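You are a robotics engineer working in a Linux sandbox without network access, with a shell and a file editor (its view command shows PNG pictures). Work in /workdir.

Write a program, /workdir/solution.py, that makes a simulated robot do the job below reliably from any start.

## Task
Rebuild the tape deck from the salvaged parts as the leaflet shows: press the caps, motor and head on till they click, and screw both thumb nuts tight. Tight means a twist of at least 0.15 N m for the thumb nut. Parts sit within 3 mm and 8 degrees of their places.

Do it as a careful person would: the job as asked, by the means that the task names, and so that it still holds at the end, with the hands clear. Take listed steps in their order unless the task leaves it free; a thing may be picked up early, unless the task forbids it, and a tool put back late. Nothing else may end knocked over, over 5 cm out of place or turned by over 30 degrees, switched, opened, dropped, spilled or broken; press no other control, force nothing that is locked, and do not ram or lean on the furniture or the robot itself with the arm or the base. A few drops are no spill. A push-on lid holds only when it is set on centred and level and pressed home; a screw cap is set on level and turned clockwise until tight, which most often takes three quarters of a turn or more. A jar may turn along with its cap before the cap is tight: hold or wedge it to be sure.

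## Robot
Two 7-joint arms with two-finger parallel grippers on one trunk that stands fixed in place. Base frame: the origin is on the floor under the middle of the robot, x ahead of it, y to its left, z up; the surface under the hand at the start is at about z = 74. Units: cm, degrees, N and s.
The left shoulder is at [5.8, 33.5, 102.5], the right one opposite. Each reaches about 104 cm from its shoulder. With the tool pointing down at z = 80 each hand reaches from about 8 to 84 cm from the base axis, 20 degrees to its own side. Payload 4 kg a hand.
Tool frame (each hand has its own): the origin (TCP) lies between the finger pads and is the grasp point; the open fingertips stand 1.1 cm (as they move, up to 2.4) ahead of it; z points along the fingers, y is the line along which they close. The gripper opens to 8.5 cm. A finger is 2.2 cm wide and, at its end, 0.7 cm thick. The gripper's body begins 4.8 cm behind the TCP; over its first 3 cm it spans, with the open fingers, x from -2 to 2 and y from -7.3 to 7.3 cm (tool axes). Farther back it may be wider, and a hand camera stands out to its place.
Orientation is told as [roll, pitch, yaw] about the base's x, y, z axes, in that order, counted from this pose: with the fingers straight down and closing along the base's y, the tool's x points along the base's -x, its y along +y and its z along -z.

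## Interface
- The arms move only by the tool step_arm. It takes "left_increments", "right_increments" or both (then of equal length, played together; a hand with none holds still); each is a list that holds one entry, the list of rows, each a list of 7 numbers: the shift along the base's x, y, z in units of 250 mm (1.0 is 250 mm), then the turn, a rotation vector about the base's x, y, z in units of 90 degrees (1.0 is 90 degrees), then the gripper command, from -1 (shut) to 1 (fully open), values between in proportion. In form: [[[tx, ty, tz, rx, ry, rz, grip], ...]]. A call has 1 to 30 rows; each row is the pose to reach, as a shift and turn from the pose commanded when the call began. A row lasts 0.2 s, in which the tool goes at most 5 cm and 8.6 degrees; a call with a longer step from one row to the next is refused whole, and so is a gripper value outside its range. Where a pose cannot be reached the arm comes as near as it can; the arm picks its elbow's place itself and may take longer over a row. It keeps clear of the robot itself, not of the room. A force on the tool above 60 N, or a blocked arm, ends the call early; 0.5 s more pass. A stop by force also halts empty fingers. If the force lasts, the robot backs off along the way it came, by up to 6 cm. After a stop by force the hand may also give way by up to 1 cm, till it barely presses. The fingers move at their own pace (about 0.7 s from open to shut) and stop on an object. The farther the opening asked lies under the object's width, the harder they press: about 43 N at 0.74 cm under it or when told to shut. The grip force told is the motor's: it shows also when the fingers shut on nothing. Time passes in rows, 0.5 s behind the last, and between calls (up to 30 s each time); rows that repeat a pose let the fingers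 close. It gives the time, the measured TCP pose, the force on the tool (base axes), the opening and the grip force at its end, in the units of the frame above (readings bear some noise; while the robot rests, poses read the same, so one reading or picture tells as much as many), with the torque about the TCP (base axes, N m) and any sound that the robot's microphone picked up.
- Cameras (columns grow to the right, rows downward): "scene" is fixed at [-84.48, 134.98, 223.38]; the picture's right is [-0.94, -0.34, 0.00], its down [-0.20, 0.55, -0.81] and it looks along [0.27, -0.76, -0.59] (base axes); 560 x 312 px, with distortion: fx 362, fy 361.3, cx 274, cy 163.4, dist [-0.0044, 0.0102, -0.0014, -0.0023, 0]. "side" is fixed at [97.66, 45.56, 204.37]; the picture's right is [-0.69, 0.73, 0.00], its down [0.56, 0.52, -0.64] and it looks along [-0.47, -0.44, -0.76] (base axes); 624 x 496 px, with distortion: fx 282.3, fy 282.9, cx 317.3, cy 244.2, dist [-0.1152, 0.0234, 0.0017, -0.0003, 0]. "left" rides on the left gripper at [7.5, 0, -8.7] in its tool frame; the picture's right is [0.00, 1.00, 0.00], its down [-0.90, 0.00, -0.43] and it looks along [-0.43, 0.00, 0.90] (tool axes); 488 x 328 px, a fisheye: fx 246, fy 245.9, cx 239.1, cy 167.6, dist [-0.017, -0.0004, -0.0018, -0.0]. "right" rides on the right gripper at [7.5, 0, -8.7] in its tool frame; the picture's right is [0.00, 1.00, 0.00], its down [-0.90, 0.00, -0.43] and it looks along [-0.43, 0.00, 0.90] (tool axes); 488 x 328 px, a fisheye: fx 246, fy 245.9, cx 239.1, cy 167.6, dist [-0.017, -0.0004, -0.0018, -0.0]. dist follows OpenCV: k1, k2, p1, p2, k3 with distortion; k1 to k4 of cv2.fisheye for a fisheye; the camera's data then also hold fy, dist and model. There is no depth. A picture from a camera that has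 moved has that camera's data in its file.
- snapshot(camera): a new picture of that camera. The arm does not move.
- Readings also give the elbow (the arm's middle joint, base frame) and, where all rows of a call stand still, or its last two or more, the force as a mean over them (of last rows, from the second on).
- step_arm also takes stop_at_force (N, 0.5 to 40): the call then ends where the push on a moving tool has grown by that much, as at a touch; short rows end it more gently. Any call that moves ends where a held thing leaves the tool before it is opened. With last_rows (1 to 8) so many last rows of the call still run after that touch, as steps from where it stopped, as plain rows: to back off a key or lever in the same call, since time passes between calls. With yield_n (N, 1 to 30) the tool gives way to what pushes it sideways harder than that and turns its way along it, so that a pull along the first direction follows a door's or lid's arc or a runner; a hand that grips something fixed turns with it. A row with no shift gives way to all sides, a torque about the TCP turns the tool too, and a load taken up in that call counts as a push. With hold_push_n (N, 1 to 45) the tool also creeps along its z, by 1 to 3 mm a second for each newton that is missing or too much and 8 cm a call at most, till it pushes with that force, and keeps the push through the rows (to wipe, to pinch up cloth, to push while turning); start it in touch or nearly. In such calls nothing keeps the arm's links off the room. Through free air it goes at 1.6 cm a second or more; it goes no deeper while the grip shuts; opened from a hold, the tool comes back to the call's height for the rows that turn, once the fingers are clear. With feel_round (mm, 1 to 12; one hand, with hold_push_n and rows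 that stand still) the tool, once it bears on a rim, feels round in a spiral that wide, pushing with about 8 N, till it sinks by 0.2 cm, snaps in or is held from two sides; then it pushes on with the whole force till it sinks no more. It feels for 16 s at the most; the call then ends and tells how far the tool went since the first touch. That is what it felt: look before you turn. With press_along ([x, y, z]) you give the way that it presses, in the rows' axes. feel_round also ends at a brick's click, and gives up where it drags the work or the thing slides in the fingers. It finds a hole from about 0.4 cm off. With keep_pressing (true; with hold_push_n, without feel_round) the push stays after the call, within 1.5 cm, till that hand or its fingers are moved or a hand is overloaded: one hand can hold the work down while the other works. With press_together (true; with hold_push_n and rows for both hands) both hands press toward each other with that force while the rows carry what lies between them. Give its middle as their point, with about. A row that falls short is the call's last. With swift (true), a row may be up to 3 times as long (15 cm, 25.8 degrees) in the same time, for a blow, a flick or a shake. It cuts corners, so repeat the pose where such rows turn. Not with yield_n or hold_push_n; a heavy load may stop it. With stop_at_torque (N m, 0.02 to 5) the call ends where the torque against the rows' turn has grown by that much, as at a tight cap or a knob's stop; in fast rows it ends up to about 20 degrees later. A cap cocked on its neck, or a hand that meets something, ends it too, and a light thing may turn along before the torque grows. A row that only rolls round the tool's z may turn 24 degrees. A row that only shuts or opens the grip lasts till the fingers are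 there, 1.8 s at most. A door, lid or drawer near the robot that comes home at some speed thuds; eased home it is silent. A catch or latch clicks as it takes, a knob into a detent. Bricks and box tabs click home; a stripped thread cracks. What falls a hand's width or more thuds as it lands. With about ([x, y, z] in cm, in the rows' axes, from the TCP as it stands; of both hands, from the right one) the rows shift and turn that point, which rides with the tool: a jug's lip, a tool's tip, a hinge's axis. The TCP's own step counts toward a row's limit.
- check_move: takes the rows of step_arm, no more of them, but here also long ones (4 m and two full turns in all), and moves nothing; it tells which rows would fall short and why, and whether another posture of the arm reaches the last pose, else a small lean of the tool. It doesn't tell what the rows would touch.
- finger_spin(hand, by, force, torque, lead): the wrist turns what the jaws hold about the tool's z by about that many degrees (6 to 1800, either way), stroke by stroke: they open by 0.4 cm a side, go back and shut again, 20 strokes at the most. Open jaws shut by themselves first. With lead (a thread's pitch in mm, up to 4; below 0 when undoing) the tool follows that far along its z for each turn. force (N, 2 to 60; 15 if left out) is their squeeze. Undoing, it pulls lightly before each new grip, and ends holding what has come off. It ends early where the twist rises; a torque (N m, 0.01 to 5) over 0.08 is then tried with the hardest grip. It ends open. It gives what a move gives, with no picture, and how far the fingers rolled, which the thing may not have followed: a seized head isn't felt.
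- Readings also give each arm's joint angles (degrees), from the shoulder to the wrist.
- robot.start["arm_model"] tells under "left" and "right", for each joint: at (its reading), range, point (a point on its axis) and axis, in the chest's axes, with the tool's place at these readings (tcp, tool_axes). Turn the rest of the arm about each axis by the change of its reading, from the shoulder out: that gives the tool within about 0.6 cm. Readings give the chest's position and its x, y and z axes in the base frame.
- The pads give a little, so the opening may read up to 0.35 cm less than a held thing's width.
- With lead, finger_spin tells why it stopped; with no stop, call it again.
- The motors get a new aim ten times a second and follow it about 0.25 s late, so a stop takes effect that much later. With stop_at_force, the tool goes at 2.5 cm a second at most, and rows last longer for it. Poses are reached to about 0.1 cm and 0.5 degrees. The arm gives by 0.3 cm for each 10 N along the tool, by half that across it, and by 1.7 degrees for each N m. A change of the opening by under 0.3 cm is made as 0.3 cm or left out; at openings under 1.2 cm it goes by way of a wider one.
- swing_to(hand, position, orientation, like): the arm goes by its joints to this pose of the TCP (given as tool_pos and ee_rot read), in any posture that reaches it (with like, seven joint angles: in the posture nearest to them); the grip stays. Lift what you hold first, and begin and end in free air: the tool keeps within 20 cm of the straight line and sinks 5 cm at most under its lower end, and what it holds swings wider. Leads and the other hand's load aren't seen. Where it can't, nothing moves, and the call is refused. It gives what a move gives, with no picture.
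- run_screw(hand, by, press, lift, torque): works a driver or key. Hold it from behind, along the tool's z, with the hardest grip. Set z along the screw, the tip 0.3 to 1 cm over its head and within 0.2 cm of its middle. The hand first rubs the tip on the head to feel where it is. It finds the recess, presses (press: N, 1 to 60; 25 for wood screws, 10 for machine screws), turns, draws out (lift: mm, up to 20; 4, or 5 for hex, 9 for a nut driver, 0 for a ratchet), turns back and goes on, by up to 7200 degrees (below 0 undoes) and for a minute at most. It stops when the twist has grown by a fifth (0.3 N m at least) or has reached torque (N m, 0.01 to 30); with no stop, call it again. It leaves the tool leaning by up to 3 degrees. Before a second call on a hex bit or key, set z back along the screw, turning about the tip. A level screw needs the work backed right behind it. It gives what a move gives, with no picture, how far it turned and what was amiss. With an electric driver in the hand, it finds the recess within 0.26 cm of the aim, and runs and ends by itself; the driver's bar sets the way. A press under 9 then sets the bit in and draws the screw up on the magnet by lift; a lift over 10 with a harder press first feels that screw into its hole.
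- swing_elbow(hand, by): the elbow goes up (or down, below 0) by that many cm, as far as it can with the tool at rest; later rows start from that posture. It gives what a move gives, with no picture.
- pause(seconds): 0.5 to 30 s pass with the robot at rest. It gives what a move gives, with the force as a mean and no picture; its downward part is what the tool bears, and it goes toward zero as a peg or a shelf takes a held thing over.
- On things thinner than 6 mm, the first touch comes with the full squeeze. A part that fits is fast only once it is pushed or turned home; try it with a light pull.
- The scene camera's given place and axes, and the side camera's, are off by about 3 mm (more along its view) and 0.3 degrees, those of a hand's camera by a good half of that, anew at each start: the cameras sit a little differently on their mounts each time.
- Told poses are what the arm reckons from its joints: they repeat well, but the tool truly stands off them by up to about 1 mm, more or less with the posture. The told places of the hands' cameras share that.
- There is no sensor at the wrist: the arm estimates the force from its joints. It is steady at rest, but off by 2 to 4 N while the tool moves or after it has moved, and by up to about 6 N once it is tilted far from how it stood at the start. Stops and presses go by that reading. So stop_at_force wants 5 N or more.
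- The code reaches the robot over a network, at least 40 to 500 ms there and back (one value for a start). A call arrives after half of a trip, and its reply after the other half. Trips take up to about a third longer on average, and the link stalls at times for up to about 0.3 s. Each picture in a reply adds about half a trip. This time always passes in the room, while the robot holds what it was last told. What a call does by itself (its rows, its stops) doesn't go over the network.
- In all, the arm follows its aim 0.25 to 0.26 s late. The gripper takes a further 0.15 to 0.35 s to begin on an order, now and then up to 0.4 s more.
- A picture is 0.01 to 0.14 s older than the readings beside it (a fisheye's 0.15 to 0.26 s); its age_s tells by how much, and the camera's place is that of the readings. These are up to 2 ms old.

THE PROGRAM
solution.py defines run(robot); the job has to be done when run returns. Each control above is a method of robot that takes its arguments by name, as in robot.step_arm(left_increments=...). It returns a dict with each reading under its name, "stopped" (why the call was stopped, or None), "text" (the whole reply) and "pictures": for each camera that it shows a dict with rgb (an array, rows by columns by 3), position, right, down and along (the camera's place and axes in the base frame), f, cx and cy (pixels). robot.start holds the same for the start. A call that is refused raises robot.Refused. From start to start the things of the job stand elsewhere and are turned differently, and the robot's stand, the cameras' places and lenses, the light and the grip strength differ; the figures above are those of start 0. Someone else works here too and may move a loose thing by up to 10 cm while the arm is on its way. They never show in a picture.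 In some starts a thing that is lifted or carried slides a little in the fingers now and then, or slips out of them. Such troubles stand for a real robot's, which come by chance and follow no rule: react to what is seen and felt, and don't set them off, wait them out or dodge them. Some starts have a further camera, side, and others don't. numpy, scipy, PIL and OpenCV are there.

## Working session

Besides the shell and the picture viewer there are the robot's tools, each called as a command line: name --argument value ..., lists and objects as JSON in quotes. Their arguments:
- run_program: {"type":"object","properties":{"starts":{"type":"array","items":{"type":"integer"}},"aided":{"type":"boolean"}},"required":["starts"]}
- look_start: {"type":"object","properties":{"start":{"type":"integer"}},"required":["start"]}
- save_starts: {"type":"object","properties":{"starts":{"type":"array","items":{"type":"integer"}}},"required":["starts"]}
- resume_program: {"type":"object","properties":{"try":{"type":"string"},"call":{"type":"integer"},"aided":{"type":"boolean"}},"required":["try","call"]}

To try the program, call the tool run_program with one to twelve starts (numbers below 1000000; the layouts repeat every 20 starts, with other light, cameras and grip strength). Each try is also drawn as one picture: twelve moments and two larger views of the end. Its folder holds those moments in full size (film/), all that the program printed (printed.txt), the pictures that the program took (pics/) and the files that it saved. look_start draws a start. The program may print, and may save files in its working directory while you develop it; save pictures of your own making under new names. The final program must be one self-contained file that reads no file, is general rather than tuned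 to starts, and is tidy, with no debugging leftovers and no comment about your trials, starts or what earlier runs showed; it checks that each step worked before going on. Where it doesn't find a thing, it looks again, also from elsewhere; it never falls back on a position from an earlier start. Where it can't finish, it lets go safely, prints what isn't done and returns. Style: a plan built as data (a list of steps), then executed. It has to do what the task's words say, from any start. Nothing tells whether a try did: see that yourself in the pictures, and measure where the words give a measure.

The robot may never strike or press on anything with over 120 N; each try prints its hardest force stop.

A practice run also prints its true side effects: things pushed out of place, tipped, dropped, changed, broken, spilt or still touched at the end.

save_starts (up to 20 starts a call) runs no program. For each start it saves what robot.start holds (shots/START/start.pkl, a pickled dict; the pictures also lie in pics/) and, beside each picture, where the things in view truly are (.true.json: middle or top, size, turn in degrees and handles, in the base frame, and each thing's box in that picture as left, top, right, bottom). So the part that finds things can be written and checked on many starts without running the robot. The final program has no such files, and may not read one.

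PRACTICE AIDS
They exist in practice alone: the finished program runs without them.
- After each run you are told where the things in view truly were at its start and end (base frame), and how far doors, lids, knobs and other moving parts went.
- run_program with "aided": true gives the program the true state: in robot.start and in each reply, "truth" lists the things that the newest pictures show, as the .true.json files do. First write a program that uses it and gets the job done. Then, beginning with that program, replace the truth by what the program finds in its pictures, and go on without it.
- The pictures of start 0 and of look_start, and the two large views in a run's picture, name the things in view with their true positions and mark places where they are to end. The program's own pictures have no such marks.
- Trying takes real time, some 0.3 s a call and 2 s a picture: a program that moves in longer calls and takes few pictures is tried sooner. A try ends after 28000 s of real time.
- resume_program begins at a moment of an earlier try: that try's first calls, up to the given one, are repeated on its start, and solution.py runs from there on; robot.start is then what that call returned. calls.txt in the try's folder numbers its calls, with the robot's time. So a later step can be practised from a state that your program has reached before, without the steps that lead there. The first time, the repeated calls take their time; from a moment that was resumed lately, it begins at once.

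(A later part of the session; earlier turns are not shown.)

```bash
cd /workdir && cat src/p8_work.py
```

```text
# ---------------------------------------------------------------- doing the steps

class Fitter:
    ATTEMPTS = 20       # moves of a part and fresh starts, for each step
    TWIST = .25         # N m to which a nut is tightened
    PUSHES = (15, 22, 30, 38, 45, 45)

    def __init__(self, robot):
        self.arms = [Arm(robot, 'left'), Arm(robot, 'right')]
        self.bench = Bench()
        self.rover = Rover(self.arms, self.bench)
        self.planner = Planner(self.arms, self.bench)
        self.hop = None

    def fit(self, step):
        """Does one step, starting afresh after a setback."""
        setbacks = 0
        for _ in range(self.ATTEMPTS):
            try:
                arm = self.fetch(step)
                self.carry(arm)
                if self.hop.final:
                    return self.install(arm, step)
                self.set_down(arm, self.hop.put)
            except Setback as setback:
                print(f'{step.kind.name}: {setback}')
                self.recover()
                setbacks += 1
                if setbacks > 2:
                    self.bench.fallen.add(step.kind.name)
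        raise Stuck('too many setbacks')

    def inspect(self, view, part):
        """The part as a close view shows it."""
        near = [other for other in self.bench.well_seen(part.kind) if apart(other.middle, part.middle) < 2.5]
        if view is None or not near:
            raise Setback('it is not where it was')
        part = min(near, key=lambda other: apart(other.middle, part.middle))
        if not isinstance(part, StrayBrace):
            part.pose = refine([view], part.kind, part.pose, sliding(part.kind, part.pose), self.bench.solids(but=part))
        part.seen_from = 0
        return part

    def choose(self, step):
        """The part to take for a step; sets the hop that it is to make."""
        seat, self.hop = self.planner.seat_poses(step)[0].pos, None
        parts = sorted(self.rover.find(step.kind),
                       key=lambda part: (not part.astray, apart(part.middle, seat) + part.seen_from))
        if not parts and step.kind.name in self.bench.fallen:
            raise Stuck('it was not found')
        if not parts:
            self.bench.fallen.add(step.kind.name)
            raise Setback('it was not found standing as it came')
        for part in parts:
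            if part.kind is BRACE and not part.astray:
                across = bearing(part.pose.rot[:, 0]) + np.array([-90, 90])
                part = self.inspect(self.rover.look_at(part.middle, 11, across, part), part)
            self.hop = self.planner.next_hop(part, step)
            if self.hop:
                return part
        if parts[0].seen_from == 0:
            self.draw_out(parts[0])
            raise Setback('no hand could take it where it lay')
        self.inspect(self.rover.look_at(parts[0].middle, 8, afresh=parts[0]), parts[0])
        return self.choose(step)

    def draw_out(self, part):
        """Drags a hemmed-in part a little way into the open."""
        drag = self.planner.drag(part)
        if drag is None:
            raise Stuck('no hand can take it')
        arm, tool, shift = drag
        self.bench.fallen.add(part.kind.name)
        self.rover.travel(arm, backed(tool, 2), 0)
        arm.feel(backed(tool, -.8), 6)
        arm.follow(line(arm.tool, arm.tool.shifted(shift), .25), hold_push_n=6, stop_at_force=20)
        part.pose = part.pose.shifted(shift / 2)
        self.bench.miss(part)

    def fetch(self, step):
        """Looks closely at a part for the step and takes hold of it; gives the arm that holds it."""
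        part = self.choose(step)
        for looks in range(4):
            arm, grasp = self.hop.grasp.arm, self.hop.grasp
            self.rover.travel(arm, grasp.stand_off, grasp.opening)
            view = arm.look()
            self.bench.observe(view, None if part.kind is BRACE else part)
            part = self.inspect(view, part)
            if looks < 2 or apart(part.pose.pos, grasp.tool(grasp.held.pos)) > .15:
                self.hop = self.planner.next_hop(part, step)
            if self.hop is None:
                raise Setback('it lies awkwardly')
            grasp = self.hop.grasp
            if (grasp.arm is arm and np.linalg.norm(arm.tool.pos - grasp.stand_off.pos) < 2.5
                    and angle(arm.tool.rot, grasp.tool.rot) < 32):
                self.pick(part, grasp)
                return arm
        raise Setback('it would not stay put')

    def pick(self, part, grasp):
        arm = grasp.arm
        arm.grip(grasp.opening)
        arm.go(grasp.stand_off, within=.08)
        if arm.feel(grasp.tool, 9, .5):
            raise Setback('the fingers met something on their way in')
        arm.grip(0)
        if not (arm.opening > .55 if part.astray else -.4 < arm.opening - grasp.width < .25):
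            raise Setback('the fingers did not close on it')
        self.bench.parts.remove(part)
        arm.load = Part(part.kind, Pose(arm.tool.inverse()(part.pose.pos), grasp.held.rot), astray=part.astray)
        if self.hop.final:
            self.check_hold(arm, arm.look(), 1 / 2)

    @staticmethod
    def check_hold(arm, view, weight):
        """Corrects where the part sits in the jaws by a view; a clear slide counts in full."""
        held = arm.load.pose.shifted(Y * (view.jaw_middle() - arm.load.pose.pos))
        if arm.load.kind is not BRACE:
            seen = refine([view], arm.load.kind, arm.tool @ held, [(.04 * arm.tool.rot[:, 0], np.zeros(3))])
            slide = arm.tool.inverse()(seen.pos) - held.pos
            held = held.shifted(slide * (1 if abs(slide[0]) > .2 else weight))
        arm.load.pose = held

    def carry(self, arm):
        opening = arm.opening
        for pose in self.hop.route:
            arm.go(pose)
            if abs(arm.opening - opening) > .12:
                self.bench.fallen.add(arm.load.kind.name)
                raise Setback('it has shifted in the fingers')

    def release(self, arm):
        arm.load = None
        arm.grip(max(arm.opening, self.hop.grasp.width) + RELEASE)

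    def set_down(self, arm, put, anyhow=False):
        """Lowers the held part on to the bench and lets go of it."""
        arm.feel(put.shifted(.8 * UP), 8, .5) or arm.feel(put.shifted(-.1 * UP), 8, .15)
        if arm.tool.pos[2] > put.pos[2] + .9 and not (anyhow or arm.load.astray):
            raise Setback('something is in the way of setting it down')
        part = Part(arm.load.kind, arm.tool @ arm.load.pose, 30)
        lean = 90 * round(part.lean / 90)
        heading = bearing(part.pose.rot[:, 2]) if lean == 90 else bearing(part.pose.rot[:, 1]) - 90
        part.pose = resting(part.kind, part.middle, max(self.bench.level, part.pose.pos[2] * (part.kind is BRACE)),
                            heading, lean)
        on_edge = part.kind is BRACE and arm.opening < 1.6
        self.release(arm)
        self.bench.parts.append(part)
        self.bench.miss(part)
        if on_edge and part.middle[2] < self.bench.level + 1.6:
            self.tip_over(arm)
        arm.go(backed(arm.tool, 4), 1.5)

    def tip_over(self, arm):
        """Pushes the brace, which stands on its edge between the fingers, over on to its face."""
        arm.grip(4)
        tips = arm.tool(UP * fingertip(4))
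        tool = Pose(np.array([*tips[:2], self.bench.level + 1.3 + fingertip(4)]), levelled(arm.tool.rot))
        arm.go(tool)
        arm.feel(tool.shifted(3 * tool.rot[:, 1]), 12, .5)

    def install(self, arm, step):
        """Seats the held part, makes it fast and checks that it is home."""
        self.seat(arm, step)
        hold, load = arm.tool, arm.load
        if step.finish == 'screw':
            self.screw(arm)
        self.release(arm)
        proud = self.press(arm, step, hold(X * load.pose.pos))
        if proud < -.3:
            arm.dropped = Part(step.kind, hold @ load.pose)
            raise Setback('it is not on its seat')
        if proud > .2 or step.finish == 'click' and not arm.clicked:
            self.take_off(arm, step, hold, load, proud)
            raise Setback('it did not go home')
        self.bench.wanted.remove(step.kind)
        self.bench.fixed = placed(step.kind.solids, self.planner.seat_poses(step)[0]) + self.bench.fixed

    def seat(self, arm, step):
        """Lowers the held part on to its pin or into its socket."""
        seat = self.hop.put @ self.hop.grasp.held
        arm.go(self.hop.put.shifted(UP * (step.entry + .6)), 1.5)
        view = arm.look()
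        self.check_hold(arm, view, 1 / 3)
        put = seat.shifted(deck_error(view, self.bench.deck)) @ arm.load.pose.inverse()
        arm.go(put.shifted(UP * (step.entry + .4)), within=.045)
        force = 20 if step.kind.radius > 2.6 else 8 if step.finish == 'screw' else 12
        entered = put.pos[2] + step.entry - min(.25, step.entry / 5)
        arm.clicked = False
        arm.feel(put.shifted(-1.5 * UP), force)
        if arm.tool.pos[2] > entered:
            arm.push(10, rows=3, feel_round=4)
            arm.feel(Pose(np.array([*arm.tool.pos[:2], put.pos[2] - 1.5]), arm.tool.rot), force)
        if arm.tool.pos[2] > entered:
            raise Setback('it did not go on')

    def screw(self, arm):
        arm.load, axis = None, arm.tool.pos[:2]
        for _ in range(8):
            height = arm.tool.pos[2]
            stopped = arm.command('finger_spin', hand=arm.name, by=1440, force=15, torque=self.TWIST, lead=1.)
            arm.asked = arm.opening
            if 'torque asked for' in stopped:
                return
            if stopped:                             # a fresh, level hold
                self.release(arm)
                level = levelled(arm.tool.rot)
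                arm.go(Pose(np.array([*axis, arm.tool.pos[2]]), level), within=.1)
                arm.feel(Pose(np.array([*axis, height]), level), 9)
        raise Stuck('it does not get tight')

    def unscrew(self, arm):
        for _ in range(5):
            arm.command('finger_spin', hand=arm.name, by=-1440, force=30, lead=-1.)
            if arm.opening < self.hop.grasp.width + .3:
                return
        raise Stuck('it neither goes home nor comes off')

    def press(self, arm, step, spot):
        """Presses the seated part with the fingertips; gives how far it then stands above its seat."""
        top = self.bench.deck(step.seat)[2] + step.kind.height + fingertip(step.kind.straddle)
        home = Pose(np.array([*spot[:2], top]), levelled(arm.tool.rot))
        above = home.shifted(UP * (step.entry + .3 if arm.tool.pos[2] > self.hop.put.pos[2] + .5 else 1))
        arm.go(Pose(np.array([*arm.tool.pos[:2], above.pos[2]]), home.rot), 1.5)
        arm.grip(step.kind.straddle)

        def gauge():
            arm.go(above, within=.08)
            arm.feel(home.shifted(-UP), 7, .12)
            return arm.tool.pos[2] - top

        def is_home():
            return arm.clicked if step.finish == 'click' else arm.tool.pos[2] - top < .15

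        proud = gauge()
        if proud > -.3 and not is_home():
            for force in self.PUSHES:
                arm.push(force, aside=1.3 * (home.pos - arm.tool.pos) * (1, 1, 0))
                if is_home():
                    break
            proud = gauge()
        arm.go(above.shifted(UP))
        return proud

    def take_off(self, arm, step, hold, load, proud):
        """Takes hold again of a part that stands proud of its seat."""
        hold = Pose(np.array([*hold.pos[:2], self.hop.put.pos[2] + proud]), hold.rot)
        arm.grip(self.hop.grasp.width + RELEASE)
        arm.go(Pose(np.array([*hold.pos[:2], arm.tool.pos[2]]), hold.rot), within=.1)
        arm.feel(hold, 9)
        if step.finish == 'screw':
            self.unscrew(arm)
        arm.grip(0)
        arm.load = load

    def put_back(self, arm):
        """Takes the held part back the way it came."""
        arm.follow([arm.tool] * 4)
        route = self.hop.route
        arm.go(arm.tool.shifted(UP * max(route[0].pos[2] - arm.tool.pos[2], 0)), 1.5)
        arm.go(route[0])
        if arm.load.astray:
            arm.go(route[1])
        self.set_down(arm, self.hop.put if arm.load.astray else self.hop.grasp.tool)

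    def put_down(self, arm):
        """Lowers the held part where it is, on to whatever is there."""
        lowest = (arm.tool @ arm.load.pose)(load_skin(arm.load.kind, Pose(np.zeros(3))))[:, 2].min()
        self.set_down(arm, arm.tool.shifted(UP * (self.bench.level - lowest)), anyhow=True)

    def back_out(self, arm):
        if arm.asked == 0 and arm.opening > .5:
            arm.grip(arm.opening + RELEASE)
        if arm.tool.pos[2] < self.bench.level + self.bench.low:
            arm.go(backed(arm.tool, 3), 1.5)

    def recover(self):
        """Gets the hands empty and out into clear air."""
        if self.hop:
            self.planner.failed.append(self.hop.grasp)
        for arm in self.arms:
            for action, loaded in ((self.put_back, True), (self.put_down, True), (self.back_out, False)):
                try:
                    if bool(arm.load) == loaded and not arm.parked:
                        action(arm)
                except Setback as setback:
                    print(f'{arm.name} hand: {setback}')
            if arm.dropped:
                self.bench.miss(arm.dropped)
                self.bench.fallen.add(arm.dropped.kind.name)
                arm.dropped = None
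        self.bench.unsettle()

    def clear_away(self):
        self.recover()
        for arm in self.arms:
            try:
                if not arm.parked:
                    self.rover.park(arm)
            except Setback as setback:
                print(f'{arm.name} hand: {setback}')


def run(robot):
    fitter, steps = Fitter(robot), list(PLAN)
    try:
        fitter.rover.get_bearings()
        while steps:
            fitter.fit(steps[0])
            steps.pop(0)
    except (Setback, Stuck) as trouble:
        print(f'Stopped at the {steps[0].kind.name}: {trouble}')
    fitter.clear_away()
    print('Not done: ' + ', '.join(step.kind.name for step in steps) if steps else 'The tape deck is rebuilt.')
```

```bash
cd /workdir && cat src/p1_base.py src/p7_hands.py
```

```text
"""Rebuilds the tape deck from its loose parts, in the order of the leaflet.

The hand cameras map the bench, find the chassis and calibrate themselves on the marks of
its plate. PLAN is then worked off: each part is looked at closely, picked, turned upright
or passed on by way of the bench if need be, lowered on to its seat and checked by touch.
Units are cm, degrees and N.
"""
from dataclasses import dataclass
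from functools import cache, cached_property, partial
from heapq import heapify, heappop, heappush
from itertools import islice, product
from typing import NamedTuple

import cv2
import numpy as np
from scipy.optimize import least_squares
from scipy.spatial.transform import Rotation


# ---------------------------------------------------------------- geometry

X, Y, UP = np.eye(3)


def turn(axis, degrees):
    return cv2.Rodrigues(np.asarray(axis, float) * np.radians(degrees))[0]


def wrap(degrees):
    return (degrees + 180.0) % 360.0 - 180.0


def bearing(vector):
    return np.degrees(np.arctan2(vector[1], vector[0]))


def apart(a, b):
    """Distance between two points as seen from above."""
    return float(np.hypot(a[0] - b[0], a[1] - b[1]))


class Pose(NamedTuple):
    pos: np.ndarray
    rot: np.ndarray = np.eye(3)

    def __call__(self, points):
        return np.asarray(points, float) @ self.rot.T + self.pos

    def __matmul__(self, other):
        return Pose(self(other.pos), self.rot @ other.rot)

    def inverse(self):
        return Pose(-self.pos @ self.rot, self.rot.T)

    def shifted(self, by):
        return Pose(self.pos + by, self.rot)


class Solid(NamedTuple):
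    """A box, or a cylinder round its z, with the materials of its sides and ends."""
    pose: Pose
    half: np.ndarray
    round: bool
    side: str = ''
    end: str = ''

    def at(self, pose):
        return self._replace(pose=pose @ self.pose)

    def corners(self):
        return self.pose(np.array(list(product((-1, 1), repeat=3))) * self.half)

    def distance(self, points):
        local = np.abs((points - self.pose.pos) @ self.pose.rot)
        out = local - self.half
        if self.round:
            out[..., :2] = (np.hypot(local[..., 0], local[..., 1]) - self.half[0])[..., None]
            out = out[..., 1:]
        return np.linalg.norm(np.maximum(out, 0), axis=-1) + np.minimum(out.max(-1), 0)

    def skin(self, spacing):
        """Points on the surface."""
        ticks = [np.linspace(-1, 1, int(np.ceil(2 * half / spacing)) + 1) for half in self.half]
        grid = np.array([point for point in product(*ticks) if max(map(abs, point)) == 1])
        if self.round:
            grid[:, :2] *= (np.abs(grid[:, :2]).max(1) / (np.hypot(grid[:, 0], grid[:, 1]) + 1e-9))[:, None]
        return self.pose(grid * self.half)


def block(size_x, size_y, low, high, side='', end='', at=(0, 0)):
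    middle = Pose(np.array([*at, (low + high) / 2], float))
    return Solid(middle, np.array([size_x, size_y, high - low]) / 2, False, side, end or side)


def disc(radius, low, high, side='', end='', at=(0, 0)):
    return block(2 * radius, 2 * radius, low, high, side, end, at)._replace(round=True)


def bore(radius, height, at=(0, 0)):
    return disc(radius, -0.01, height + 0.01, 'hole', at=at)


def placed(solids, pose):
    return [solid.at(pose) for solid in solids]


# ---------------------------------------------------------------- the kit, as the leaflet shows it

class Kind(NamedTuple):
    """A part in its own frame: z up as it sits in the deck, the origin in its underside."""
    name: str
    solids: tuple
    grips: tuple            # (width, lowest, highest) of each stretch that the jaws may hold
    height: float           # of the face that is pressed or felt
    lies: bool = False      # comes lying on its side
    symmetry: int = 15      # a turn about its z that changes nothing
    straddle: float = .95   # the opening at which the fingertips press it, clear of its pin

    @property
    def radius(self):
        return max(solid.half[1] for solid in self.solids)

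    @property
    def length(self):
        return max(solid.pose.pos[2] + solid.half[2] for solid in self.solids)


IDLER = Kind('idler gear', (disc(1.65, 0, .5, 'cream'), disc(.8, .5, 2., 'cream'), bore(.32, 2.)),
             ((1.6, .5, 2.),), 2.)
REEL = Kind('reel table', (disc(2.45, 0, .5, 'black'), disc(2.1, .5, .8, 'black'),
                           disc(1.1, .8, 2.2, 'white'), bore(.33, 2.2)), ((2.2, .8, 2.2),), 2.2)
REEL_CAP = Kind('reel cap', (disc(.8, 0, 1.3, 'red'), bore(.3, .9)), ((1.6, 0, 1.3),), 1.3, straddle=0)
MOTOR = Kind('motor', (disc(1.25, 0, .4, 'black'), disc(1.24, .4, 2.8, 'steel'),
                       disc(.1, 2.8, 3.6, 'steel')), ((2.5, .75, 2.8),), 2.8, lies=True)
CAM = Kind('cam gear', (disc(2.25, 0, .6, 'white'), disc(1.8, .6, .9, 'white'),
                        disc(.85, .9, 2.1, 'white'), bore(.33, 2.1)), ((1.7, .9, 2.1),), 2.1)
FLYWHEEL = Kind('flywheel', (disc(2.4, 0, 1.2, 'brass'), disc(.7, 1.2, 2.2, 'steel'), bore(.33, 2.2)),
                ((4.8, 0, 1.2), (1.4, 1.2, 2.2)), 2.2)
HEAD = Kind('audio head', (block(1.6, 1.6, 0, 1.3, 'blue'), block(1.5, 1.5, 1.3, 2.6, 'steel')),
            ((1.6, .75, 2.6),), 2.6, lies=True, symmetry=90, straddle=0)
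PINCH = Kind('pinch roller', (disc(.95, 0, 2.1, 'black'), bore(.3, 2.1)), ((1.9, 0, 2.1),), 2.1)
GUIDE = Kind('guide roller', (disc(.75, 0, .25, 'brass'), disc(.68, .25, 2.15, 'white'),
                              disc(.75, 2.15, 2.4, 'brass'), bore(.29, 2.4)), ((1.5, 0, 2.4),), 2.4)
LOWER_DRUM = Kind('lower drum', (disc(2.7, 0, 1.8, 'steel'), bore(.44, 1.8)), ((5.4, 0, 1.8),), 1.8, straddle=1.6)
UPPER_DRUM = Kind('upper drum', (disc(2.7, 0, 1.55, 'steel'), disc(2., 1.55, 1.6, 'green'),
                                 bore(.44, 1.6)), ((5.4, 0, 1.6),), 1.6, straddle=1.6)
DRUM_CAP = Kind('drum cap', (disc(1.1, 0, 1.4, 'yellow'), bore(.38, 1.)), ((2.2, 0, 1.4),), 1.4, straddle=0)
BRACE = Kind('cross brace', (block(26, 2, 0, .8, 'steel'), bore(.36, .8, (-11.8, 0)),
                             bore(.36, .8, (11.8, 0))), ((2., -.55, .8),), .8, symmetry=180)
NUT = Kind('thumb nut', (disc(.8, 0, .3, 'brass'), disc(1.27, .3, 1.5, 'brass'), bore(.33, 1.5)),
           ((2.5, .1, 1.5),), 1.5)


class Step(NamedTuple):
    """One part and its seat in the chassis frame (origin: the middle of the plate's top)."""
    kind: Kind
    seat: tuple             # where the part's origin ends
    rim: float              # height of the pin's tip or the socket's rim
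    finish: str             # 'rest', 'click' or 'screw'

    @property
    def entry(self):
        """How far the part sinks from where it meets the rim."""
        return self.rim - self.seat[2]


PLAN = [
    Step(IDLER, (-4, 1.8, 0), 2.1, 'rest'),
    Step(IDLER, (-4, -1.8, 0), 2.1, 'rest'),
    Step(REEL, (-4, 6.2, 0), 3.15, 'rest'),
    Step(REEL, (-4, -6.2, 0), 3.15, 'rest'),
    Step(REEL_CAP, (-4, 6.2, 2.25), 3.15, 'click'),
    Step(REEL_CAP, (-4, -6.2, 2.25), 3.15, 'click'),
    Step(MOTOR, (0, 10.5, 0), .7, 'click'),
    Step(CAM, (5.4, 9.5, 0), 2.2, 'rest'),
    Step(FLYWHEEL, (5.6, -10, 0), 3., 'rest'),
    Step(HEAD, (6.2, -4.8, 0), .7, 'click'),
    Step(PINCH, (.45, -9.8, 0), 2.4, 'rest'),
    Step(GUIDE, (1.8, 5.8, 0), 2.55, 'rest'),
    Step(GUIDE, (1.8, -4.8, 0), 2.55, 'rest'),
    Step(LOWER_DRUM, (4.4, .5, 0), 4.45, 'rest'),
    Step(UPPER_DRUM, (4.4, .5, 1.8), 4.45, 'rest'),
    Step(DRUM_CAP, (4.4, .5, 3.45), 4.45, 'click'),
    Step(BRACE, (-4, 0, 4.), 5.9, 'rest'),
    Step(NUT, (-4, 11.8, 4.8), 5.9, 'screw'),
    Step(NUT, (-4, -11.8, 4.8), 5.9, 'screw'),
]
KINDS = list({step.kind.name: step.kind for step in PLAN}.values())

PLATE_HEIGHT = 2.6
BOARD = block(19.6, 29.6, -PLATE_HEIGHT, -1.3)
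CHASSIS = (
    [BOARD, block(17, 26, -1.3, 0), disc(1.6, 0, .7, at=(0, 10.5)),
     block(2.25, 2.25, 0, .7, at=(6.2, -4.8))]
    + [disc(radius, 0, top, at=(-4, y)) for y in (-11.8, 11.8) for radius, top in ((.6, 4.), (.25, 5.9))]
    + [disc(.3, 0, step.rim, at=step.seat[:2]) for step in PLAN if step.seat[2] == 0 and step.rim > 1])
CRADLE_HEIGHT = 1.4     # the brace comes lying on a cradle
CRADLE = ([block(1.2, 4.2, -CRADLE_HEIGHT, 0, at=(x, 0)) for x in (-6.5, 6.5)]
          + [block(13, 1.6, -CRADLE_HEIGHT, -.8)])

# Dark marks on the plate: x, y and half the length of a slot (0 for a dot).
MARKS = np.array([
    (7.01, 9.41, 0), (6.01, 9.26, 0), (4.73, 2.58, 0), (4.3, -.47, 0), (5.29, -1.4, 0), (6.19, -7.31, 0),
    (-.04, -7.66, 0), (-1.49, -.34, 0), (-3.58, -2.3, 0), (-2.87, -10.89, 0), (-4.28, -9.11, 0),
    (-6.56, 4.31, 0), (6.79, 7.05, .375), (3.07, 5.32, .375), (-.19, 3.34, .375), (-2.44, 5, .375),
    (2.44, -4.78, .375), (1.41, -3.67, .375), (.63, -5, .375), (.92, -8.76, .375), (-1.77, -9.46, .375),
    (-5.37, -4.48, .375), (-5.9, 6.72, .375)])


# ---------------------------------------------------------------- the gripper's shape

def fingertip(opening):
    """How far the fingertips stand ahead of the TCP."""
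    return np.sqrt(5.7 ** 2 - (opening / 2 - .6) ** 2) - 3.28


def finger_solids(opening):
    """Pads, ribs, knuckles and links in the tool frame."""
    tip, gap, solids = fingertip(opening), opening / 2, []
    for inner, outer, wide, low, high in ((gap, gap + .75, 2.2, tip - .8, tip),
                                          (gap, gap + 1.4, 2.2, tip - 3.8, tip - .8),
                                          (gap, min(gap + 3.5, 7.3), 3.2, tip - 5.2, tip - 3.8),
                                          (min(gap, 1.6), min(gap + 5.2, 7.3), 3.9, -5.2, tip - 5.2)):
        solids += [block(wide, outer - inner, low, high, at=(0, side * (inner + outer) / 2))
                   for side in (-1, 1)]
    return solids


BODY = [block(4, 14.6, -7.8, -5.2), block(7.4, 5, -11.5, -7.2, at=(6, 0)), disc(4.2, -11.5, -7.8)]
WRIST = disc(4.9, -37, -11.5)


@cache
def hand_skin(*openings):
    """Points on the fingers at each of these openings, and on the body, the camera and the wrist."""
    fingers = [solid.skin(.55 if number < 4 else 1.) for opening in openings
               for number, solid in enumerate(finger_solids(opening))]
    return np.concatenate(fingers + [solid.skin(1.1) for solid in BODY] + [WRIST.skin(1.5)])


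# ---------------------------------------------------------------- moving about and looking

class Rover:
    """Takes the empty hands about, one at a time, and finds things with their cameras."""
    OVERVIEW = np.array([(50, 2, 104), (50, 28, 104), (66, 40, 104), (50, 52, 104)])   # for the left hand
    ROUND_DECK = ((90, 0, 9), (90, 0, -1), (0, 4, 6), (180, -4, 6), (-90, 0, 1), (-90, 0, -9))   # yaw, x, y

    def __init__(self, arms, bench):
        self.arms, self.bench = arms, bench
        self.empty_deck = {}                # each hand's close views of the chassis as it came

    def travel(self, arm, goal, opening=WIDE):
        for other in self.arms:
            if other is not arm and not other.parked:
                self.park(other)
        arm.parked = False
        self.cross(arm, goal, opening)

    def park(self, arm):
        self.cross(arm, Pose(np.array([32., arm.side * 58, 110.]), attitude(arm.side * 90)), WIDE)
        arm.parked = True

    def cross(self, arm, goal, opening):
        """Up into clear air, across by the joints, and down again."""
        shape = hand_skin(arm.asked, opening)
        start = self.bench.lifted(arm.tool, shape)
        for rise in (0, 5, 10):
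            if start.pos[2] + rise > arm.tool.pos[2] + .3:
                arm.go(start.shifted(rise * UP))
            arm.grip(opening)
            if swings := self.clear_way(arm, self.bench.lifted(goal, shape), shape):
                for stop, angles in swings:
                    arm.swing(stop, angles)
                return arm.go(goal)
        raise Setback('no clear way leads there')

    def clear_way(self, arm, end, shape):
        """The fewest swings, as (pose, posture), that lead to a pose and keep the hand high, or None."""
        bench, chain, start, solids = self.bench, arm.chain, arm.tool, self.bench.solids()
        needed = min(.9, *bench.gaps([start, end], shape, solids)) - .1
        home = Pose(np.array([36., arm.side * 24, 108.]), attitude(arm.side * 90))
        halfway = Pose((start.pos + end.pos) / 2 + 7 * UP, end.rot)
        leave, arrive = ([[]] + [[pose.shifted(by)] for by in (7 * UP, 3 * UP - 9 * X, 18 * UP)]
                         for pose in (start, end))
        ways = [a + b + c + [end] for a, b, c in product(leave, ([], [halfway], [home]), arrive)]
        for stops in sorted(ways, key=len):
            postures = [chain.posture(stop) for stop in stops]
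            if any(angles is None for angles in postures):
                continue
            sweep = [chain.forward(angles)[0] for a, b in zip([arm.angles] + postures, postures)
                     for angles in np.linspace(a, b, int(np.abs((b - a) * (4, 4, 4, 4, 3, 3, 1)).max() / 12) + 2)]
            if (min(tool(shape)[:, 2].min() for tool in sweep) > bench.level + bench.low - 1.5
                    and bench.gaps(sweep[1:-1] or [end], shape, solids).min() > needed):
                return list(zip(stops, postures))
        return None

    def is_free(self, arm, tool):
        shape = hand_skin(0, WIDE)
        return (strain(arm, tool) is not None and strain(arm, self.bench.lifted(tool, shape)) is not None
                and self.bench.gaps([tool], shape, self.bench.solids())[0] > .8)

    def view_of(self, point, height, yaws):
        """A view of a point from about this height, or as nearly so as a hand can; None if none can."""
        options = []
        for arm, yaw, tilt, aside in product(self.arms, yaws, (0, 25), lattice(10, 10, 5).reshape(-1, 3)):
            rot = attitude(yaw, tilt)
            tool = Pose(point + aside - rot @ (.3 * (height - 6), 0, height), rot)
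            options.append((arm.effort(rot) + tilt / 25 + np.linalg.norm(aside) / 6, (arm, tool)))
        for _, (arm, tool) in cheapest_first(options, lambda way: strain(*way) if self.is_free(*way) else None):
            self.travel(arm, tool)
            return arm.look()
        return None

    def views_round(self, point, height):
        """Views of a point from as many of three sides as the hands can reach."""
        views = [self.view_of(point, height, (yaw - 30, yaw, yaw + 30)) for yaw in (30, 150, 270)]
        return [view for view in views if view]

    def look_at(self, point, height, yaws=range(0, 360, 30), afresh=None):
        """Takes a view of a point and notes what it shows."""
        if view := self.view_of(point, height, yaws):
            self.bench.observe(view, afresh)
        return view

    def survey(self):
        """Maps the bench from above till the chassis is found; gives each arm's views."""
        bench = self.bench
        views = {arm: [arm.view(arm.robot.start['pictures'][arm.name])] for arm in self.arms}
        for aside in (0 * X, -9 * X, 6 * X + 8 * Y):
            for arm in self.arms:
                for place in self.OVERVIEW + aside:
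                    self.travel(arm, Pose(place * (1, arm.side, 1), attitude(arm.side * 90)))
                    views[arm].append(arm.look())
                arm.camera.tint = bench_tint(views[arm], bench.level)
                for view in views[arm]:
                    bench.map.add(view, bench.level)
            bench.deck = find_deck(bench.map, sum(views.values(), []), bench.level)
            if bench.deck:
                bench.map.settle([BOARD.at(bench.deck)])
                return views
        raise Stuck('the chassis was not found')

    def get_bearings(self):
        """Finds the chassis, calibrates both hands on it and lists the parts."""
        bench, views = self.bench, self.survey()
        decks = {arm: self.calibrate(arm, views[arm]) for arm in reversed(self.arms)}
        bench.deck = Pose(np.mean([deck.pos for deck in decks.values()], axis=0),
                          Rotation.from_matrix([deck.rot for deck in decks.values()]).mean().as_matrix())
        for arm, deck in decks.items():
            arm.offset = bench.deck.pos - deck.pos
            for view in views[arm] + self.empty_deck[arm]:
                view.told, view.tool = view.told.shifted(arm.offset), view.tool.shifted(arm.offset)
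        bench.level = bench.deck.pos[2] - PLATE_HEIGHT
        bench.fixed = placed(CHASSIS, bench.deck)
        for view in sorted(sum(views.values(), []), key=lambda view: -view.eye[1]):
            bench.observe(view)

    def calibrate(self, arm, overviews):
        """Looks at the plate from all round and touches it; gives the chassis's pose as this arm has it."""
        guess, views = self.bench.deck, self.empty_deck.setdefault(arm, [])
        for height in (10, 13, 16):
            for yaw, x, y in self.ROUND_DECK:
                tool = Pose(guess([x, arm.side * y, height]), guess.rot @ attitude(arm.side * yaw))
                if self.is_free(arm, tool):
                    self.travel(arm, tool)
                    views.append(arm.look())
            sightings = [(view, find_marks(view, match_plate(view, guess)[1])) for view in views + overviews]
            if deck := calibrate(sightings, guess, .5):
                break
        else:
            raise Stuck('the marks on the plate were not found')
        touch = Pose(deck([-7, 0, fingertip(0)]), deck.rot @ attitude(arm.side * 90))
        self.travel(arm, touch.shifted(1.5 * UP), 0)
        if not arm.feel(touch.shifted(-1.2 * UP), 6, .1):
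            raise Stuck('the plate was not felt')
        deck = deck.shifted(UP * (arm.tool.pos[2] - touch.pos[2]))
        return calibrate(sightings, deck, .01) or deck

    def examine(self, kind, point, sights=()):
        """Looks at a spot from three sides to tell how a fallen part lies there, or which like part it is."""
        bench, views = self.bench, self.views_round(point, 8)
        bench.familiar.append(point)
        forgotten = bench.forget(point, kind.radius + 1.2, kind)
        kinds = [other for other in KINDS if other in bench.wanted and other is not BRACE
                 and (other is kind or any(old.kind is other for old in forgotten)
                      or not sights and .7 < other.radius / kind.radius < 1.4)]
        part = bench.locate(kind, kinds, point, views, sights)
        if part is None:
            bench.parts += [old for old in forgotten if old.kind is not kind]
        elif part.kind is not kind:                 # the one sought may lean on it
            bench.locate(kind, [kind], point, views, sights)

    def search_deck(self, kind):
        """Looks for a part that has fallen on to the chassis, by what has changed there."""
        bench, sights = self.bench, []
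        arm = max(self.arms, key=lambda arm: len(self.empty_deck[arm]) - arm.parked / 2)
        for earlier in self.empty_deck[arm][:6]:
            self.travel(arm, earlier.tool)
            view = arm.look()
            sights.append((view, bench.discount(view, earlier, kind)))
        places = bench.deck(np.concatenate([lattice(13, 18, .3) + z * UP for z in np.arange(-2, 6.5, .4)]))
        gaps = np.min([solid.distance(places) for solid in bench.fixed if solid.half[0] > .5]
                      + [places[..., 2] - bench.level], axis=0)
        possible = (gaps > .4) & (gaps < kind.radius + 1.2)
        for point in bench.familiar:
            possible &= np.linalg.norm(places - point, axis=-1) > 1.5
        self.examine(kind, likeliest(sights, kind, places, possible), sights)

    def search_brace(self, point):
        """Looks at a spot from three sides to tell how the fallen brace lies there."""
        bench, spot = self.bench, np.array([*point[:2], self.bench.level])
        bench.parts = [part for part in bench.parts if part.kind is not BRACE]
        views = self.views_round(spot, 18)
        brace = len(views) > 1 and BraceLocator(views, bench.level, placed(CHASSIS[:2], bench.deck)).best(spot)
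        if brace and bench.map.at(bench.map.room, brace.middle) > 0:
            bench.parts.append(brace)

    def second_looks(self, kind):
        """Yields closer looks at what seems to be of a kind, or is listed more often than the kit has it."""
        bench = self.bench
        for part in sorted(bench.parts, key=lambda part: (part.kind is not kind, apart(part.middle, bench.deck.pos))):
            doubtful = part.kind is kind or len(bench.of_kind(part.kind)) > bench.wanted.count(part.kind)
            if doubtful and part in bench.parts and not part.examined and apart(part.middle, bench.deck.pos) < 60:
                if part.seen_from > 22:
                    yield partial(self.look_at, part.middle, 8)
                elif BRACE not in (kind, part.kind) and .5 < part.kind.radius / kind.radius < 2:
                    yield partial(self.examine, kind, part.middle)

    def hunt(self, kind):
        """Yields the looks to take for a missing kind, the likeliest first."""
        bench, on_deck = self.bench, []
        if bench.has_fallen(kind):
            on_deck = [partial(self.search_brace, bench.deck.pos) if kind is BRACE else partial(self.search_deck, kind)]
        if kind.name in bench.lost:
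            last = np.array([*bench.lost[kind.name][:2], bench.level])
            look = self.search_brace if on_deck and kind is BRACE else partial(self.look_at, height=17)
            looks = [partial(look, last + 9 * aside) for aside in (0 * X, Y, -Y, -X, X)]
            near = BOARD.at(bench.deck).distance(last) < 5
            yield from looks[:1] + on_deck * bool(near) + looks[1:] + on_deck
        yield from self.second_looks(kind)
        for y, x in product((14, 28, 42, 0, -14, -28, -42, -56), (-14, 4, 22)):
            point = np.array([*bench.deck([x, y, 0])[:2], bench.level])
            if bench.map.at(bench.map.inland, point) > 0:
                yield partial(self.look_at, point, 17)
        yield from self.second_looks(kind)
        yield from on_deck

    def find(self, kind):
        """The loose parts of a kind that have been seen well; looks for one, or after a fall for all."""
        bench, looks = self.bench, self.hunt(kind)
        needed = bench.wanted.count(kind) if bench.has_fallen(kind) else 1
        examine = self.search_brace if kind is BRACE else partial(self.examine, kind)
        while len(bench.well_seen(kind)) < needed:
            if bench.has_fallen(kind) and (suspects := bench.suspects(kind)):
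                examine(suspects[0].middle)
            elif look := next(looks, None):
                look()
            else:
                break
        return bench.well_seen(kind)
```

```bash
cd /workdir && cat src/p4_arm.py; cat tmp/hd2.py; cat src/devtail.py; cat src/x_drop2.py
```

```text
# ---------------------------------------------------------------- the arms

DOWN = np.diag([-1., 1., -1.])
WIDE = 8.5


class Setback(Exception):
    """Something did not work; the step is tried afresh."""


class Stuck(Exception):
    """The job cannot go on."""


def attitude(yaw, tilt=0.):
    """The tool's axes; a positive tilt lays the hand back with its camera uppermost."""
    return turn(UP, yaw) @ turn(Y, tilt) @ DOWN


def levelled(rot):
    """The tool's axes with the same closing direction, but pointing straight down."""
    return attitude(bearing(rot[:, 1]) - 90)


def backed(tool, by):
    return tool.shifted(-tool.rot[:, 2] * by)


def rotation(start, end):
    """The rotation vector, in degrees, from one set of axes to another."""
    return Rotation.from_matrix(end @ start.T).as_rotvec(degrees=True)


def angle(start, end):
    return np.degrees(np.arccos(np.clip(((start * end).sum() - 1) / 2, -1, 1)))


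def line(start, end, stride=3.):
    """Evenly spaced poses after `start` up to `end`."""
    shift, spin = end.pos - start.pos, rotation(start.rot, end.rot)
    count = int(np.ceil(max(np.linalg.norm(shift) / stride, np.linalg.norm(spin) / 6, 1)))
    return [Pose(start.pos + shift * share, turn(spin, share) @ start.rot)
            for share in np.arange(1, count + 1) / count]


class Chain:
    """An arm's joints: where they put the tool, and which angles a pose or a path needs."""

    def __init__(self, model, chest):
        self.zero, self.limits = np.array(model['at']), np.array(model['range'], float)
        self.limits[3, 0] = 12                      # a straighter elbow moves badly
        self.points, self.axes = chest(model['point']), np.array(model['axis']) @ chest.rot.T
        self.axes /= np.linalg.norm(self.axes, axis=1)[:, None]
        self.tool = chest @ Pose(np.array(model['tcp']), np.array(model['tool_axes']).T)
        self.hand = np.linalg.norm(self.tool.pos - self.points[5])

    def forward(self, angles):
        """The tool's pose, and a point and the axis of each joint."""
        link, points, axes = Pose(np.zeros(3)), [], []
        for point, axis, change in zip(self.points, self.axes, angles - self.zero):
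            points.append(link(point))
            axes.append(link.rot @ axis)
            rot = turn(axis, change)
            link = link @ Pose(point - rot @ point, rot)
        return link @ self.tool, np.array(points), np.array(axes)

    def wrist(self, tool):
        """The wrist's place relative to the shoulder."""
        return backed(tool, self.hand).pos - self.points[1]

    def slack(self, angles):
        return min((angles - self.limits[:, 0]).min(), (self.limits[:, 1] - angles).min())

    def is_sound(self, angles):
        """Whether a posture keeps off the joints' limits and off a straight wrist, which moves badly."""
        return angles is not None and self.slack(angles) > 4 and abs(angles[5]) > 17

    def solve(self, angles, goal, free=np.ones(7)):
        for _ in range(25):
            tool, points, axes = self.forward(angles)
            error = np.r_[goal.pos - tool.pos, 30 * np.radians(rotation(tool.rot, goal.rot))]
            if np.linalg.norm(error) < .15:
                return angles
            slopes = np.c_[np.cross(axes, tool.pos - points), 30 * axes].T * free
            change = np.degrees(slopes.T @ np.linalg.solve(slopes @ slopes.T + np.eye(6), error))
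            angles = angles + change / max(1, np.abs(change).max() / 25)
        return None

    def posture(self, goal):
        """The angles that reach a pose with the elbow straight up, or None."""
        wrist = self.wrist(goal)
        if not 25 < np.linalg.norm(wrist) < 73.5:
            return None
        angles = np.array([bearing(wrist) * self.axes[0, 2], 35, 0, 75, 0, 70, 0])
        tool, _, axes = self.forward(angles)
        angles[6] = np.degrees(np.arctan2(np.cross(tool.rot[:, 1], goal.rot[:, 1]) @ axes[6],
                                          tool.rot[:, 1] @ goal.rot[:, 1]))
        angles = self.solve(angles, goal, free=np.arange(7) != 2)
        return wrap(angles) if angles is not None and self.is_sound(wrap(angles)) else None

    def trace(self, angles, path):
        """The postures that the arm takes along a path of rows, or None where it would fall short."""
        postures = [angles]
        for pose in path:
            angles = self.solve(angles, pose)
            if not self.is_sound(angles) or np.abs(angles - postures[-1]).max() > 25:
                return None
            postures.append(angles)
        return postures


class Arm:
    """One hand's controls and readings, in the frame that both hands share."""

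    def __init__(self, robot, name):
        self.robot, self.name, self.side = robot, name, 1 if name == 'left' else -1
        self.reply = start = robot.start
        chest = Pose(np.array(start['chest position']), np.array(start['chest axes']).T)
        self.chain = Chain(start['arm_model'][name], chest)
        self.camera = Camera(start['pictures'][name])
        self.offset = np.zeros(3)           # from this arm's readings to the shared frame
        self.asked = WIDE
        self.load = None                    # the part in the jaws, with its pose in the tool frame
        self.dropped = None                 # a part that has left the jaws, where it was last held
        self.parked = self.clicked = False

    def reading(self, what):
        return np.array(self.reply[f'{self.name}_{what}'], float)

    @property
    def tool(self):
        rot = Rotation.from_euler('xyz', self.reading('ee_rot'), degrees=True).as_matrix() @ DOWN
        return Pose(self.reading('tool_pos') + self.offset, rot)

    @property
    def angles(self):
        return self.reading('joint angles')

    @property
    def opening(self):
        return float(self.reading('width'))

    def effort(self, rot):
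        """A small cost for calling on this hand with these axes."""
        return .3 if self.parked else angle(self.tool.rot, rot) / 500

    def view(self, picture):
        return View(self.camera, picture, self.offset, self.tool, self.opening)

    def look(self):
        return self.view(self.robot.snapshot(camera=self.name)['pictures'][self.name])

    def command(self, control, **arguments):
        """Calls a control; gives why it stopped, if it did."""
        try:
            self.reply = getattr(self.robot, control)(**arguments)
        except self.robot.Refused as refusal:
            raise Setback(f'a move was refused ({refusal})') from None
        self.clicked |= any(sound in str(self.reply.get('heard')) for sound in ('snap', 'click'))
        if self.load and self.opening < .5:
            self.dropped, self.load = Part(self.load.kind, self.tool @ self.load.pose), None
            raise Setback('it slipped out of the fingers')
        return self.reply['stopped'] or ''

    def follow(self, path, **options):
        """Plays poses as rows; gives whether a touch that was asked for ended them."""
        base = self.tool
        while path:
            poses, path = path[:26], path[26:]
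            rows = [[*(pose.pos - base.pos) / 25, *rotation(base.rot, pose.rot) / 90, 2 * self.asked / WIDE - 1]
                    for pose in poses]
            stopped = self.command('step_arm', **{f'{self.name}_increments': [np.array(rows).tolist()]}, **options)
            if stopped and options and 'left the tool' not in stopped:
                return True
            if stopped:
                raise Setback(stopped)
            base = poses[-1]
        return False

    def go(self, goal, stride=3., within=.3):
        """Goes straight to a pose, and takes out what error is left beyond `within`."""
        for _ in range(4):
            self.follow(line(self.tool, goal, stride) + [goal])
            error = np.r_[(self.tool.pos - goal.pos) * (1, 1, .5), angle(self.tool.rot, goal.rot) / 8]
            if np.linalg.norm(error) < within:
                return
        if np.linalg.norm(error) > .5:
            raise Setback('the arm fell short')

    def feel(self, goal, force, stride=.2):
        """Goes slowly toward a pose; gives whether something stopped the hand on the way."""
        return self.follow(line(self.tool, goal, stride) + [goal], stop_at_force=force)

    def push(self, force, aside=0., rows=8, **options):
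        self.follow([self.tool.shifted(aside)] * rows, hold_push_n=force, **options)

    def grip(self, opening):
        if abs(opening - self.asked) > .05:
            self.asked = float(np.clip(opening, 0, WIDE))
            self.follow([self.tool] * 2)

    def swing(self, goal, angles):
        stopped = self.command(
            'swing_to', hand=self.name, position=(goal.pos - self.offset).tolist(), like=angles.tolist(),
            orientation=Rotation.from_matrix(goal.rot @ DOWN).as_euler('xyz', degrees=True).tolist())
        if stopped:
            raise Setback(stopped)
from dev import *
for run,n in [('028_start117',368),('028_start117',396),('028_start121',404),('028_start121',432),('026_start91',624),('026_start91',650),('026_start91',678),('028_start120',375),('026_start88',437),('024_start79',492),('026_start90',567),('026_start86',571)]:
    R=pickle.load(open(f'../runs/{run}/rec.pkl','rb')); D=Pose(*R['deck']); x=[x for x in R['notes'] if x['n']==n][0]; h=x['arm']; off=R['cams'][h][2]
    print(run,n,'deck z',D.pos[2].round(2),'off',off, 'held',x['seen'][0])
    for m in range(n+1,n+8):
        k,kw,L=R['calls'][m-1]
        if k!='step_arm': continue
        tool=toolpose(L,h).shifted(off); base=(tool@Pose(*x['seen'])).pos-D([6.2,-4.8,0]); T=[t for t in L.get('truth') or [] if 'head' in t['name']]
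        print('   ',m,base,L[h+'_force'],{a:b for a,b in kw.items() if 'incr' not in a},(L['stopped'] or '')[:40],T and (T[0]['centre'],T[0]['foot_top_z']))


# ======== DEV ONLY
import pickle, time, traceback
np.set_printoptions(precision=2, suppress=True, linewidth=170)
REC = dict(calls=[], notes=[])
def NOTE(line): open('trace.txt', 'a').write(f"{len(REC['calls'])} {line}\n")
class Spy:
    def __init__(s, r): s.r = r; s.start = r.start; s.Refused = r.Refused; REC['start'] = r.start
    def __getattr__(s, k):
        def f(**kw):
            try: L = getattr(s.r, k)(**kw)
            except s.r.Refused as e:
                NOTE(f'   REFUSED {k} {e}'); raise
            REC['calls'].append((k, kw, L))
            if k != 'snapshot':
                e = [l[:200] for l in L['text'].split('\n') if not l.startswith(('left_', 'right_', 'chest', 't:', 'stopped in row', 'stops so far', 'heard: snap')) and 'joints allow' not in l]
                if e or L['stopped'] and 'as much as was asked' not in L['stopped']: NOTE(f"   # {k} {L['stopped']} {e}")
            return L
        return f
_print = print
def print(*a): _print(f"[{len(REC['calls'])}]", *a); NOTE('!! ' + ' '.join(map(str, a)))
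def ang(T): yaw = bearing(T.rot[:, 1]) - 90; z = turn(UP, -yaw) @ T.rot[:, 2]; return round(wrap(yaw)), round(np.degrees(np.arctan2(-z[0], -z[2])))
def spy_on(cls, name, after):
    old = getattr(cls, name)
    def new(*a, **k):
        t = time.process_time(); r = old(*a, **k)
        try: after(r, time.process_time() - t, *a)
        except Exception as e: NOTE(f'LOGGER {name} {e!r}')
        return r
    setattr(cls, name, new)
spy_on(Fitter, '__init__', lambda r, t, F, robot: REC.update(F=F))
spy_on(Planner, 'next_hop', lambda h, t, P, part, step: NOTE(f"plan {part.kind.name} at {part.middle} lean {part.lean:.0f}: " + (f"{h.grasp.arm.name} {'final' if h.final else 'stage'} pick {ang(h.grasp.tool)} held {h.grasp.held.pos} open {h.grasp.opening:.1f} put {ang(h.put)} {h.put.pos} cruise {h.route[0].pos[2]:.1f}" if h else 'NONE') + f" {t:.1f}s"))
_check = Fitter.check_hold
def log_hand(arm, view, weight):
    old = arm.load.pose; _check(arm, view, weight); r = arm.load.pose
    if abs(r.pos[0] - old.pos[0]) > .05 or weight < .4: NOTE(f"   in hand {r.pos} from {old.pos} w {arm.opening}")
    REC['notes'].append(dict(tag='hand', n=len(REC['calls']), kind=arm.load.kind.name, arm=arm.name, held=tuple(old), seen=tuple(r)))
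Fitter.check_hold = staticmethod(log_hand)
spy_on(Fitter, 'seat', lambda r, t, F, arm, step: NOTE(f"   seated d={arm.tool.pos - F.hop.put.pos} F={arm.reading('force')} {'snap' if arm.clicked else ''}"))
spy_on(Fitter, 'press', lambda r, t, F, arm, step, spot: NOTE(f"   pressed proud={r:.2f} {'snap' if arm.clicked else ''}"))
spy_on(Arm, 'push', lambda r, t, arm, force, *a: NOTE(f"   push {force} F={arm.reading('force')} {'snap' if arm.clicked else ''}"))
spy_on(Rover, 'look_at', lambda r, t, R, point, *a: NOTE(f"   look_at {point} {a[:1]} {r and r.tool.pos}"))
spy_on(Arm, 'look', lambda v, t, arm: setattr(v, 'n', len(REC['calls'])))
def log_exam(r, t, R, kind, point, sights=()):
    T = {(tuple(x['centre']), x['tilt']) for c in REC['calls'][-14:] for x in c[2].get('truth') or [] if kind.name in x['name'] and apart(x['centre'], point) < 15}
    P = [f"{p.kind.name} {p.middle} lean {p.lean:.0f}{'*' * bool(p.astray)}" for p in R.bench.parts if p.examined and apart(p.middle, point) < 4]
    NOTE(f"   examine{' DECK' * bool(sights)} {kind.name} at {point}: {P} truth {T} {t:.0f}s")
spy_on(Rover, 'examine', log_exam)
def log_brace(r, t, R, point):
    T = {(tuple(x['centre']), x['yaw'], x['tilt']) for c in REC['calls'][-30:] for x in c[2].get('truth') or [] if 'brace' in x['name']}
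    NOTE(f"   examine BRACE at {point}: {[f'{p.kind.name} {p.middle} lean {p.lean:.0f}' + '*' * bool(p.astray) + f' yaw {bearing(p.pose.rot[:, 0]):.0f}' for p in R.bench.of_kind(BRACE)]} truth {T} {t:.0f}s")
spy_on(Rover, 'search_brace', log_brace)
spy_on(Planner, 'drag', lambda d, t, P, part: NOTE(f"   drag {part.kind.name} {part.middle} " + (f'{d[0].name} {d[1].pos} {ang(d[1])} {d[2]}' if d else 'NONE')))
_run = run
def run(robot):
    t = time.time()
    try: _run(Spy(robot))
    except Exception: traceback.print_exc()
    F = REC.pop('F'); B = F.bench
    REC.update(deck=B.deck and tuple(B.deck), level=B.level, cams={a.name: (a.camera.mount, a.camera.tint, a.offset) for a in F.arms},
               parts=[(p.kind.name, p.middle, p.seen_from) for p in B.parts], room=B.map.room.astype(np.float16), inland=B.map.inland.astype(np.float16))
    pickle.dump(REC, open('rec.pkl', 'wb'))
    print('pics', sum(c[0] == 'snapshot' for c in REC['calls']), 'cpu', round(time.process_time()), 'real', round(time.time() - t))

# ---- dev: lets go of parts on their way (brace several times, others by obstacles) to practise the recovery
_carry, _fit = Fitter.carry, Fitter.fit
STATE = dict(drop=0, n=0); SHARE, ON_DECK, BRACE_DROPS = .3, .4, 3
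def carry(self, arm):
    if not (self.hop.final and STATE['drop']): return _carry(self, arm)
    STATE['drop'] -= 1; rng = STATE['rng']; a, b = self.hop.route; B = self.bench; kind = arm.load.kind; speed = 2
    arm.go(a)
    if kind is BRACE:
        way = (b.pos - a.pos) / np.linalg.norm(b.pos - a.pos); u = rng.uniform(.1, 1.05)
        end = Pose(a.pos + (b.pos - a.pos) * u, turn(rotation(a.rot, b.rot), min(u, 1)) @ a.rot)
    elif rng.random() < ON_DECK:
        arm.go(b); spot = B.deck([rng.uniform(-9, 8), rng.uniform(-14, 14), 0]); way = turn(UP, rng.uniform(0, 360))[:, 0]
        end = Pose(np.array([*spot[:2], max(b.pos[2], 85.5)]), b.rot)
    else:
        arm.go(b); speed = .3
        if arm.side > 0 and rng.random() < .5: spot = B.deck([9.5 - kind.radius - .2, rng.uniform(20, 38), 0]); way = X
        else: spot = B.deck([rng.uniform(-8, 6), arm.side * (14.8 + kind.radius + .2), 0]); way = -arm.side * Y
        rot = turn(b.rot[:, 1], -50 * (kind.length > kind.radius)) @ b.rot
        end = Pose(np.array([*spot[:2], 80.5]) - rot @ arm.load.middle, rot)
        try: arm.go(Pose(np.array([*end.pos[:2], 88.]), rot))
        except Setback: end = arm.tool
        if B.gaps([end], hand_skin(0, WIDE), B.solids())[0] < .7: end = end.shifted(4 * UP)
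    try: arm.go(end.shifted(-speed * way))
    except Setback: pass
    load, arm.load = arm.load, None; arm.asked = min(arm.opening + 2, WIDE)
    try: arm.follow(line(arm.tool, end.shifted(speed * way), speed / 2))
    except Setback: pass
    arm.follow([arm.tool] * 6)
    if load: arm.dropped = Part(load.kind, end @ load.pose)
    self.hop = None
    raise Setback('TEST')
def fit(self, step):
    rng = STATE.setdefault('rng', np.random.default_rng(int(abs(self.arms[0].robot.start['pictures']['left']['rgb'].sum()))))
    STATE['drop'] = BRACE_DROPS if step.kind is BRACE else int(rng.random() < SHARE)
    try: _fit(self, step)
    except Stuck as e:
        _print('SKIP', step.kind.name, e, len(REC['calls'])); NOTE(f'SKIP {step.kind.name} {e}'); self.recover(); self.bench.wanted.remove(step.kind)
        STATE['n'] += 1
        if STATE['n'] > 2 or step.kind is BRACE: raise
Fitter.carry, Fitter.fit = carry, fit
def print(*a):
    NOTE('!! ' + ' '.join(map(str, a)))
    if a[0].startswith(('Stopped', 'The', 'pics')): _print(*a)
_next = Planner.next_hop
def next_hop(self, part, step):
    if STATE.get('force') and part.examined and part.lean > 1 and part.kind is not BRACE:
        self.margin = 0.
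        if part.seen_from == 0: STATE['force'] = False
        return None
    return _next(self, part, step)
Planner.next_hop = next_hop
def fit2(self, step):
    STATE['force'] = 'rng' in STATE and STATE['rng'].random() < .6
    fit(self, step)
Fitter.fit = fit2
```

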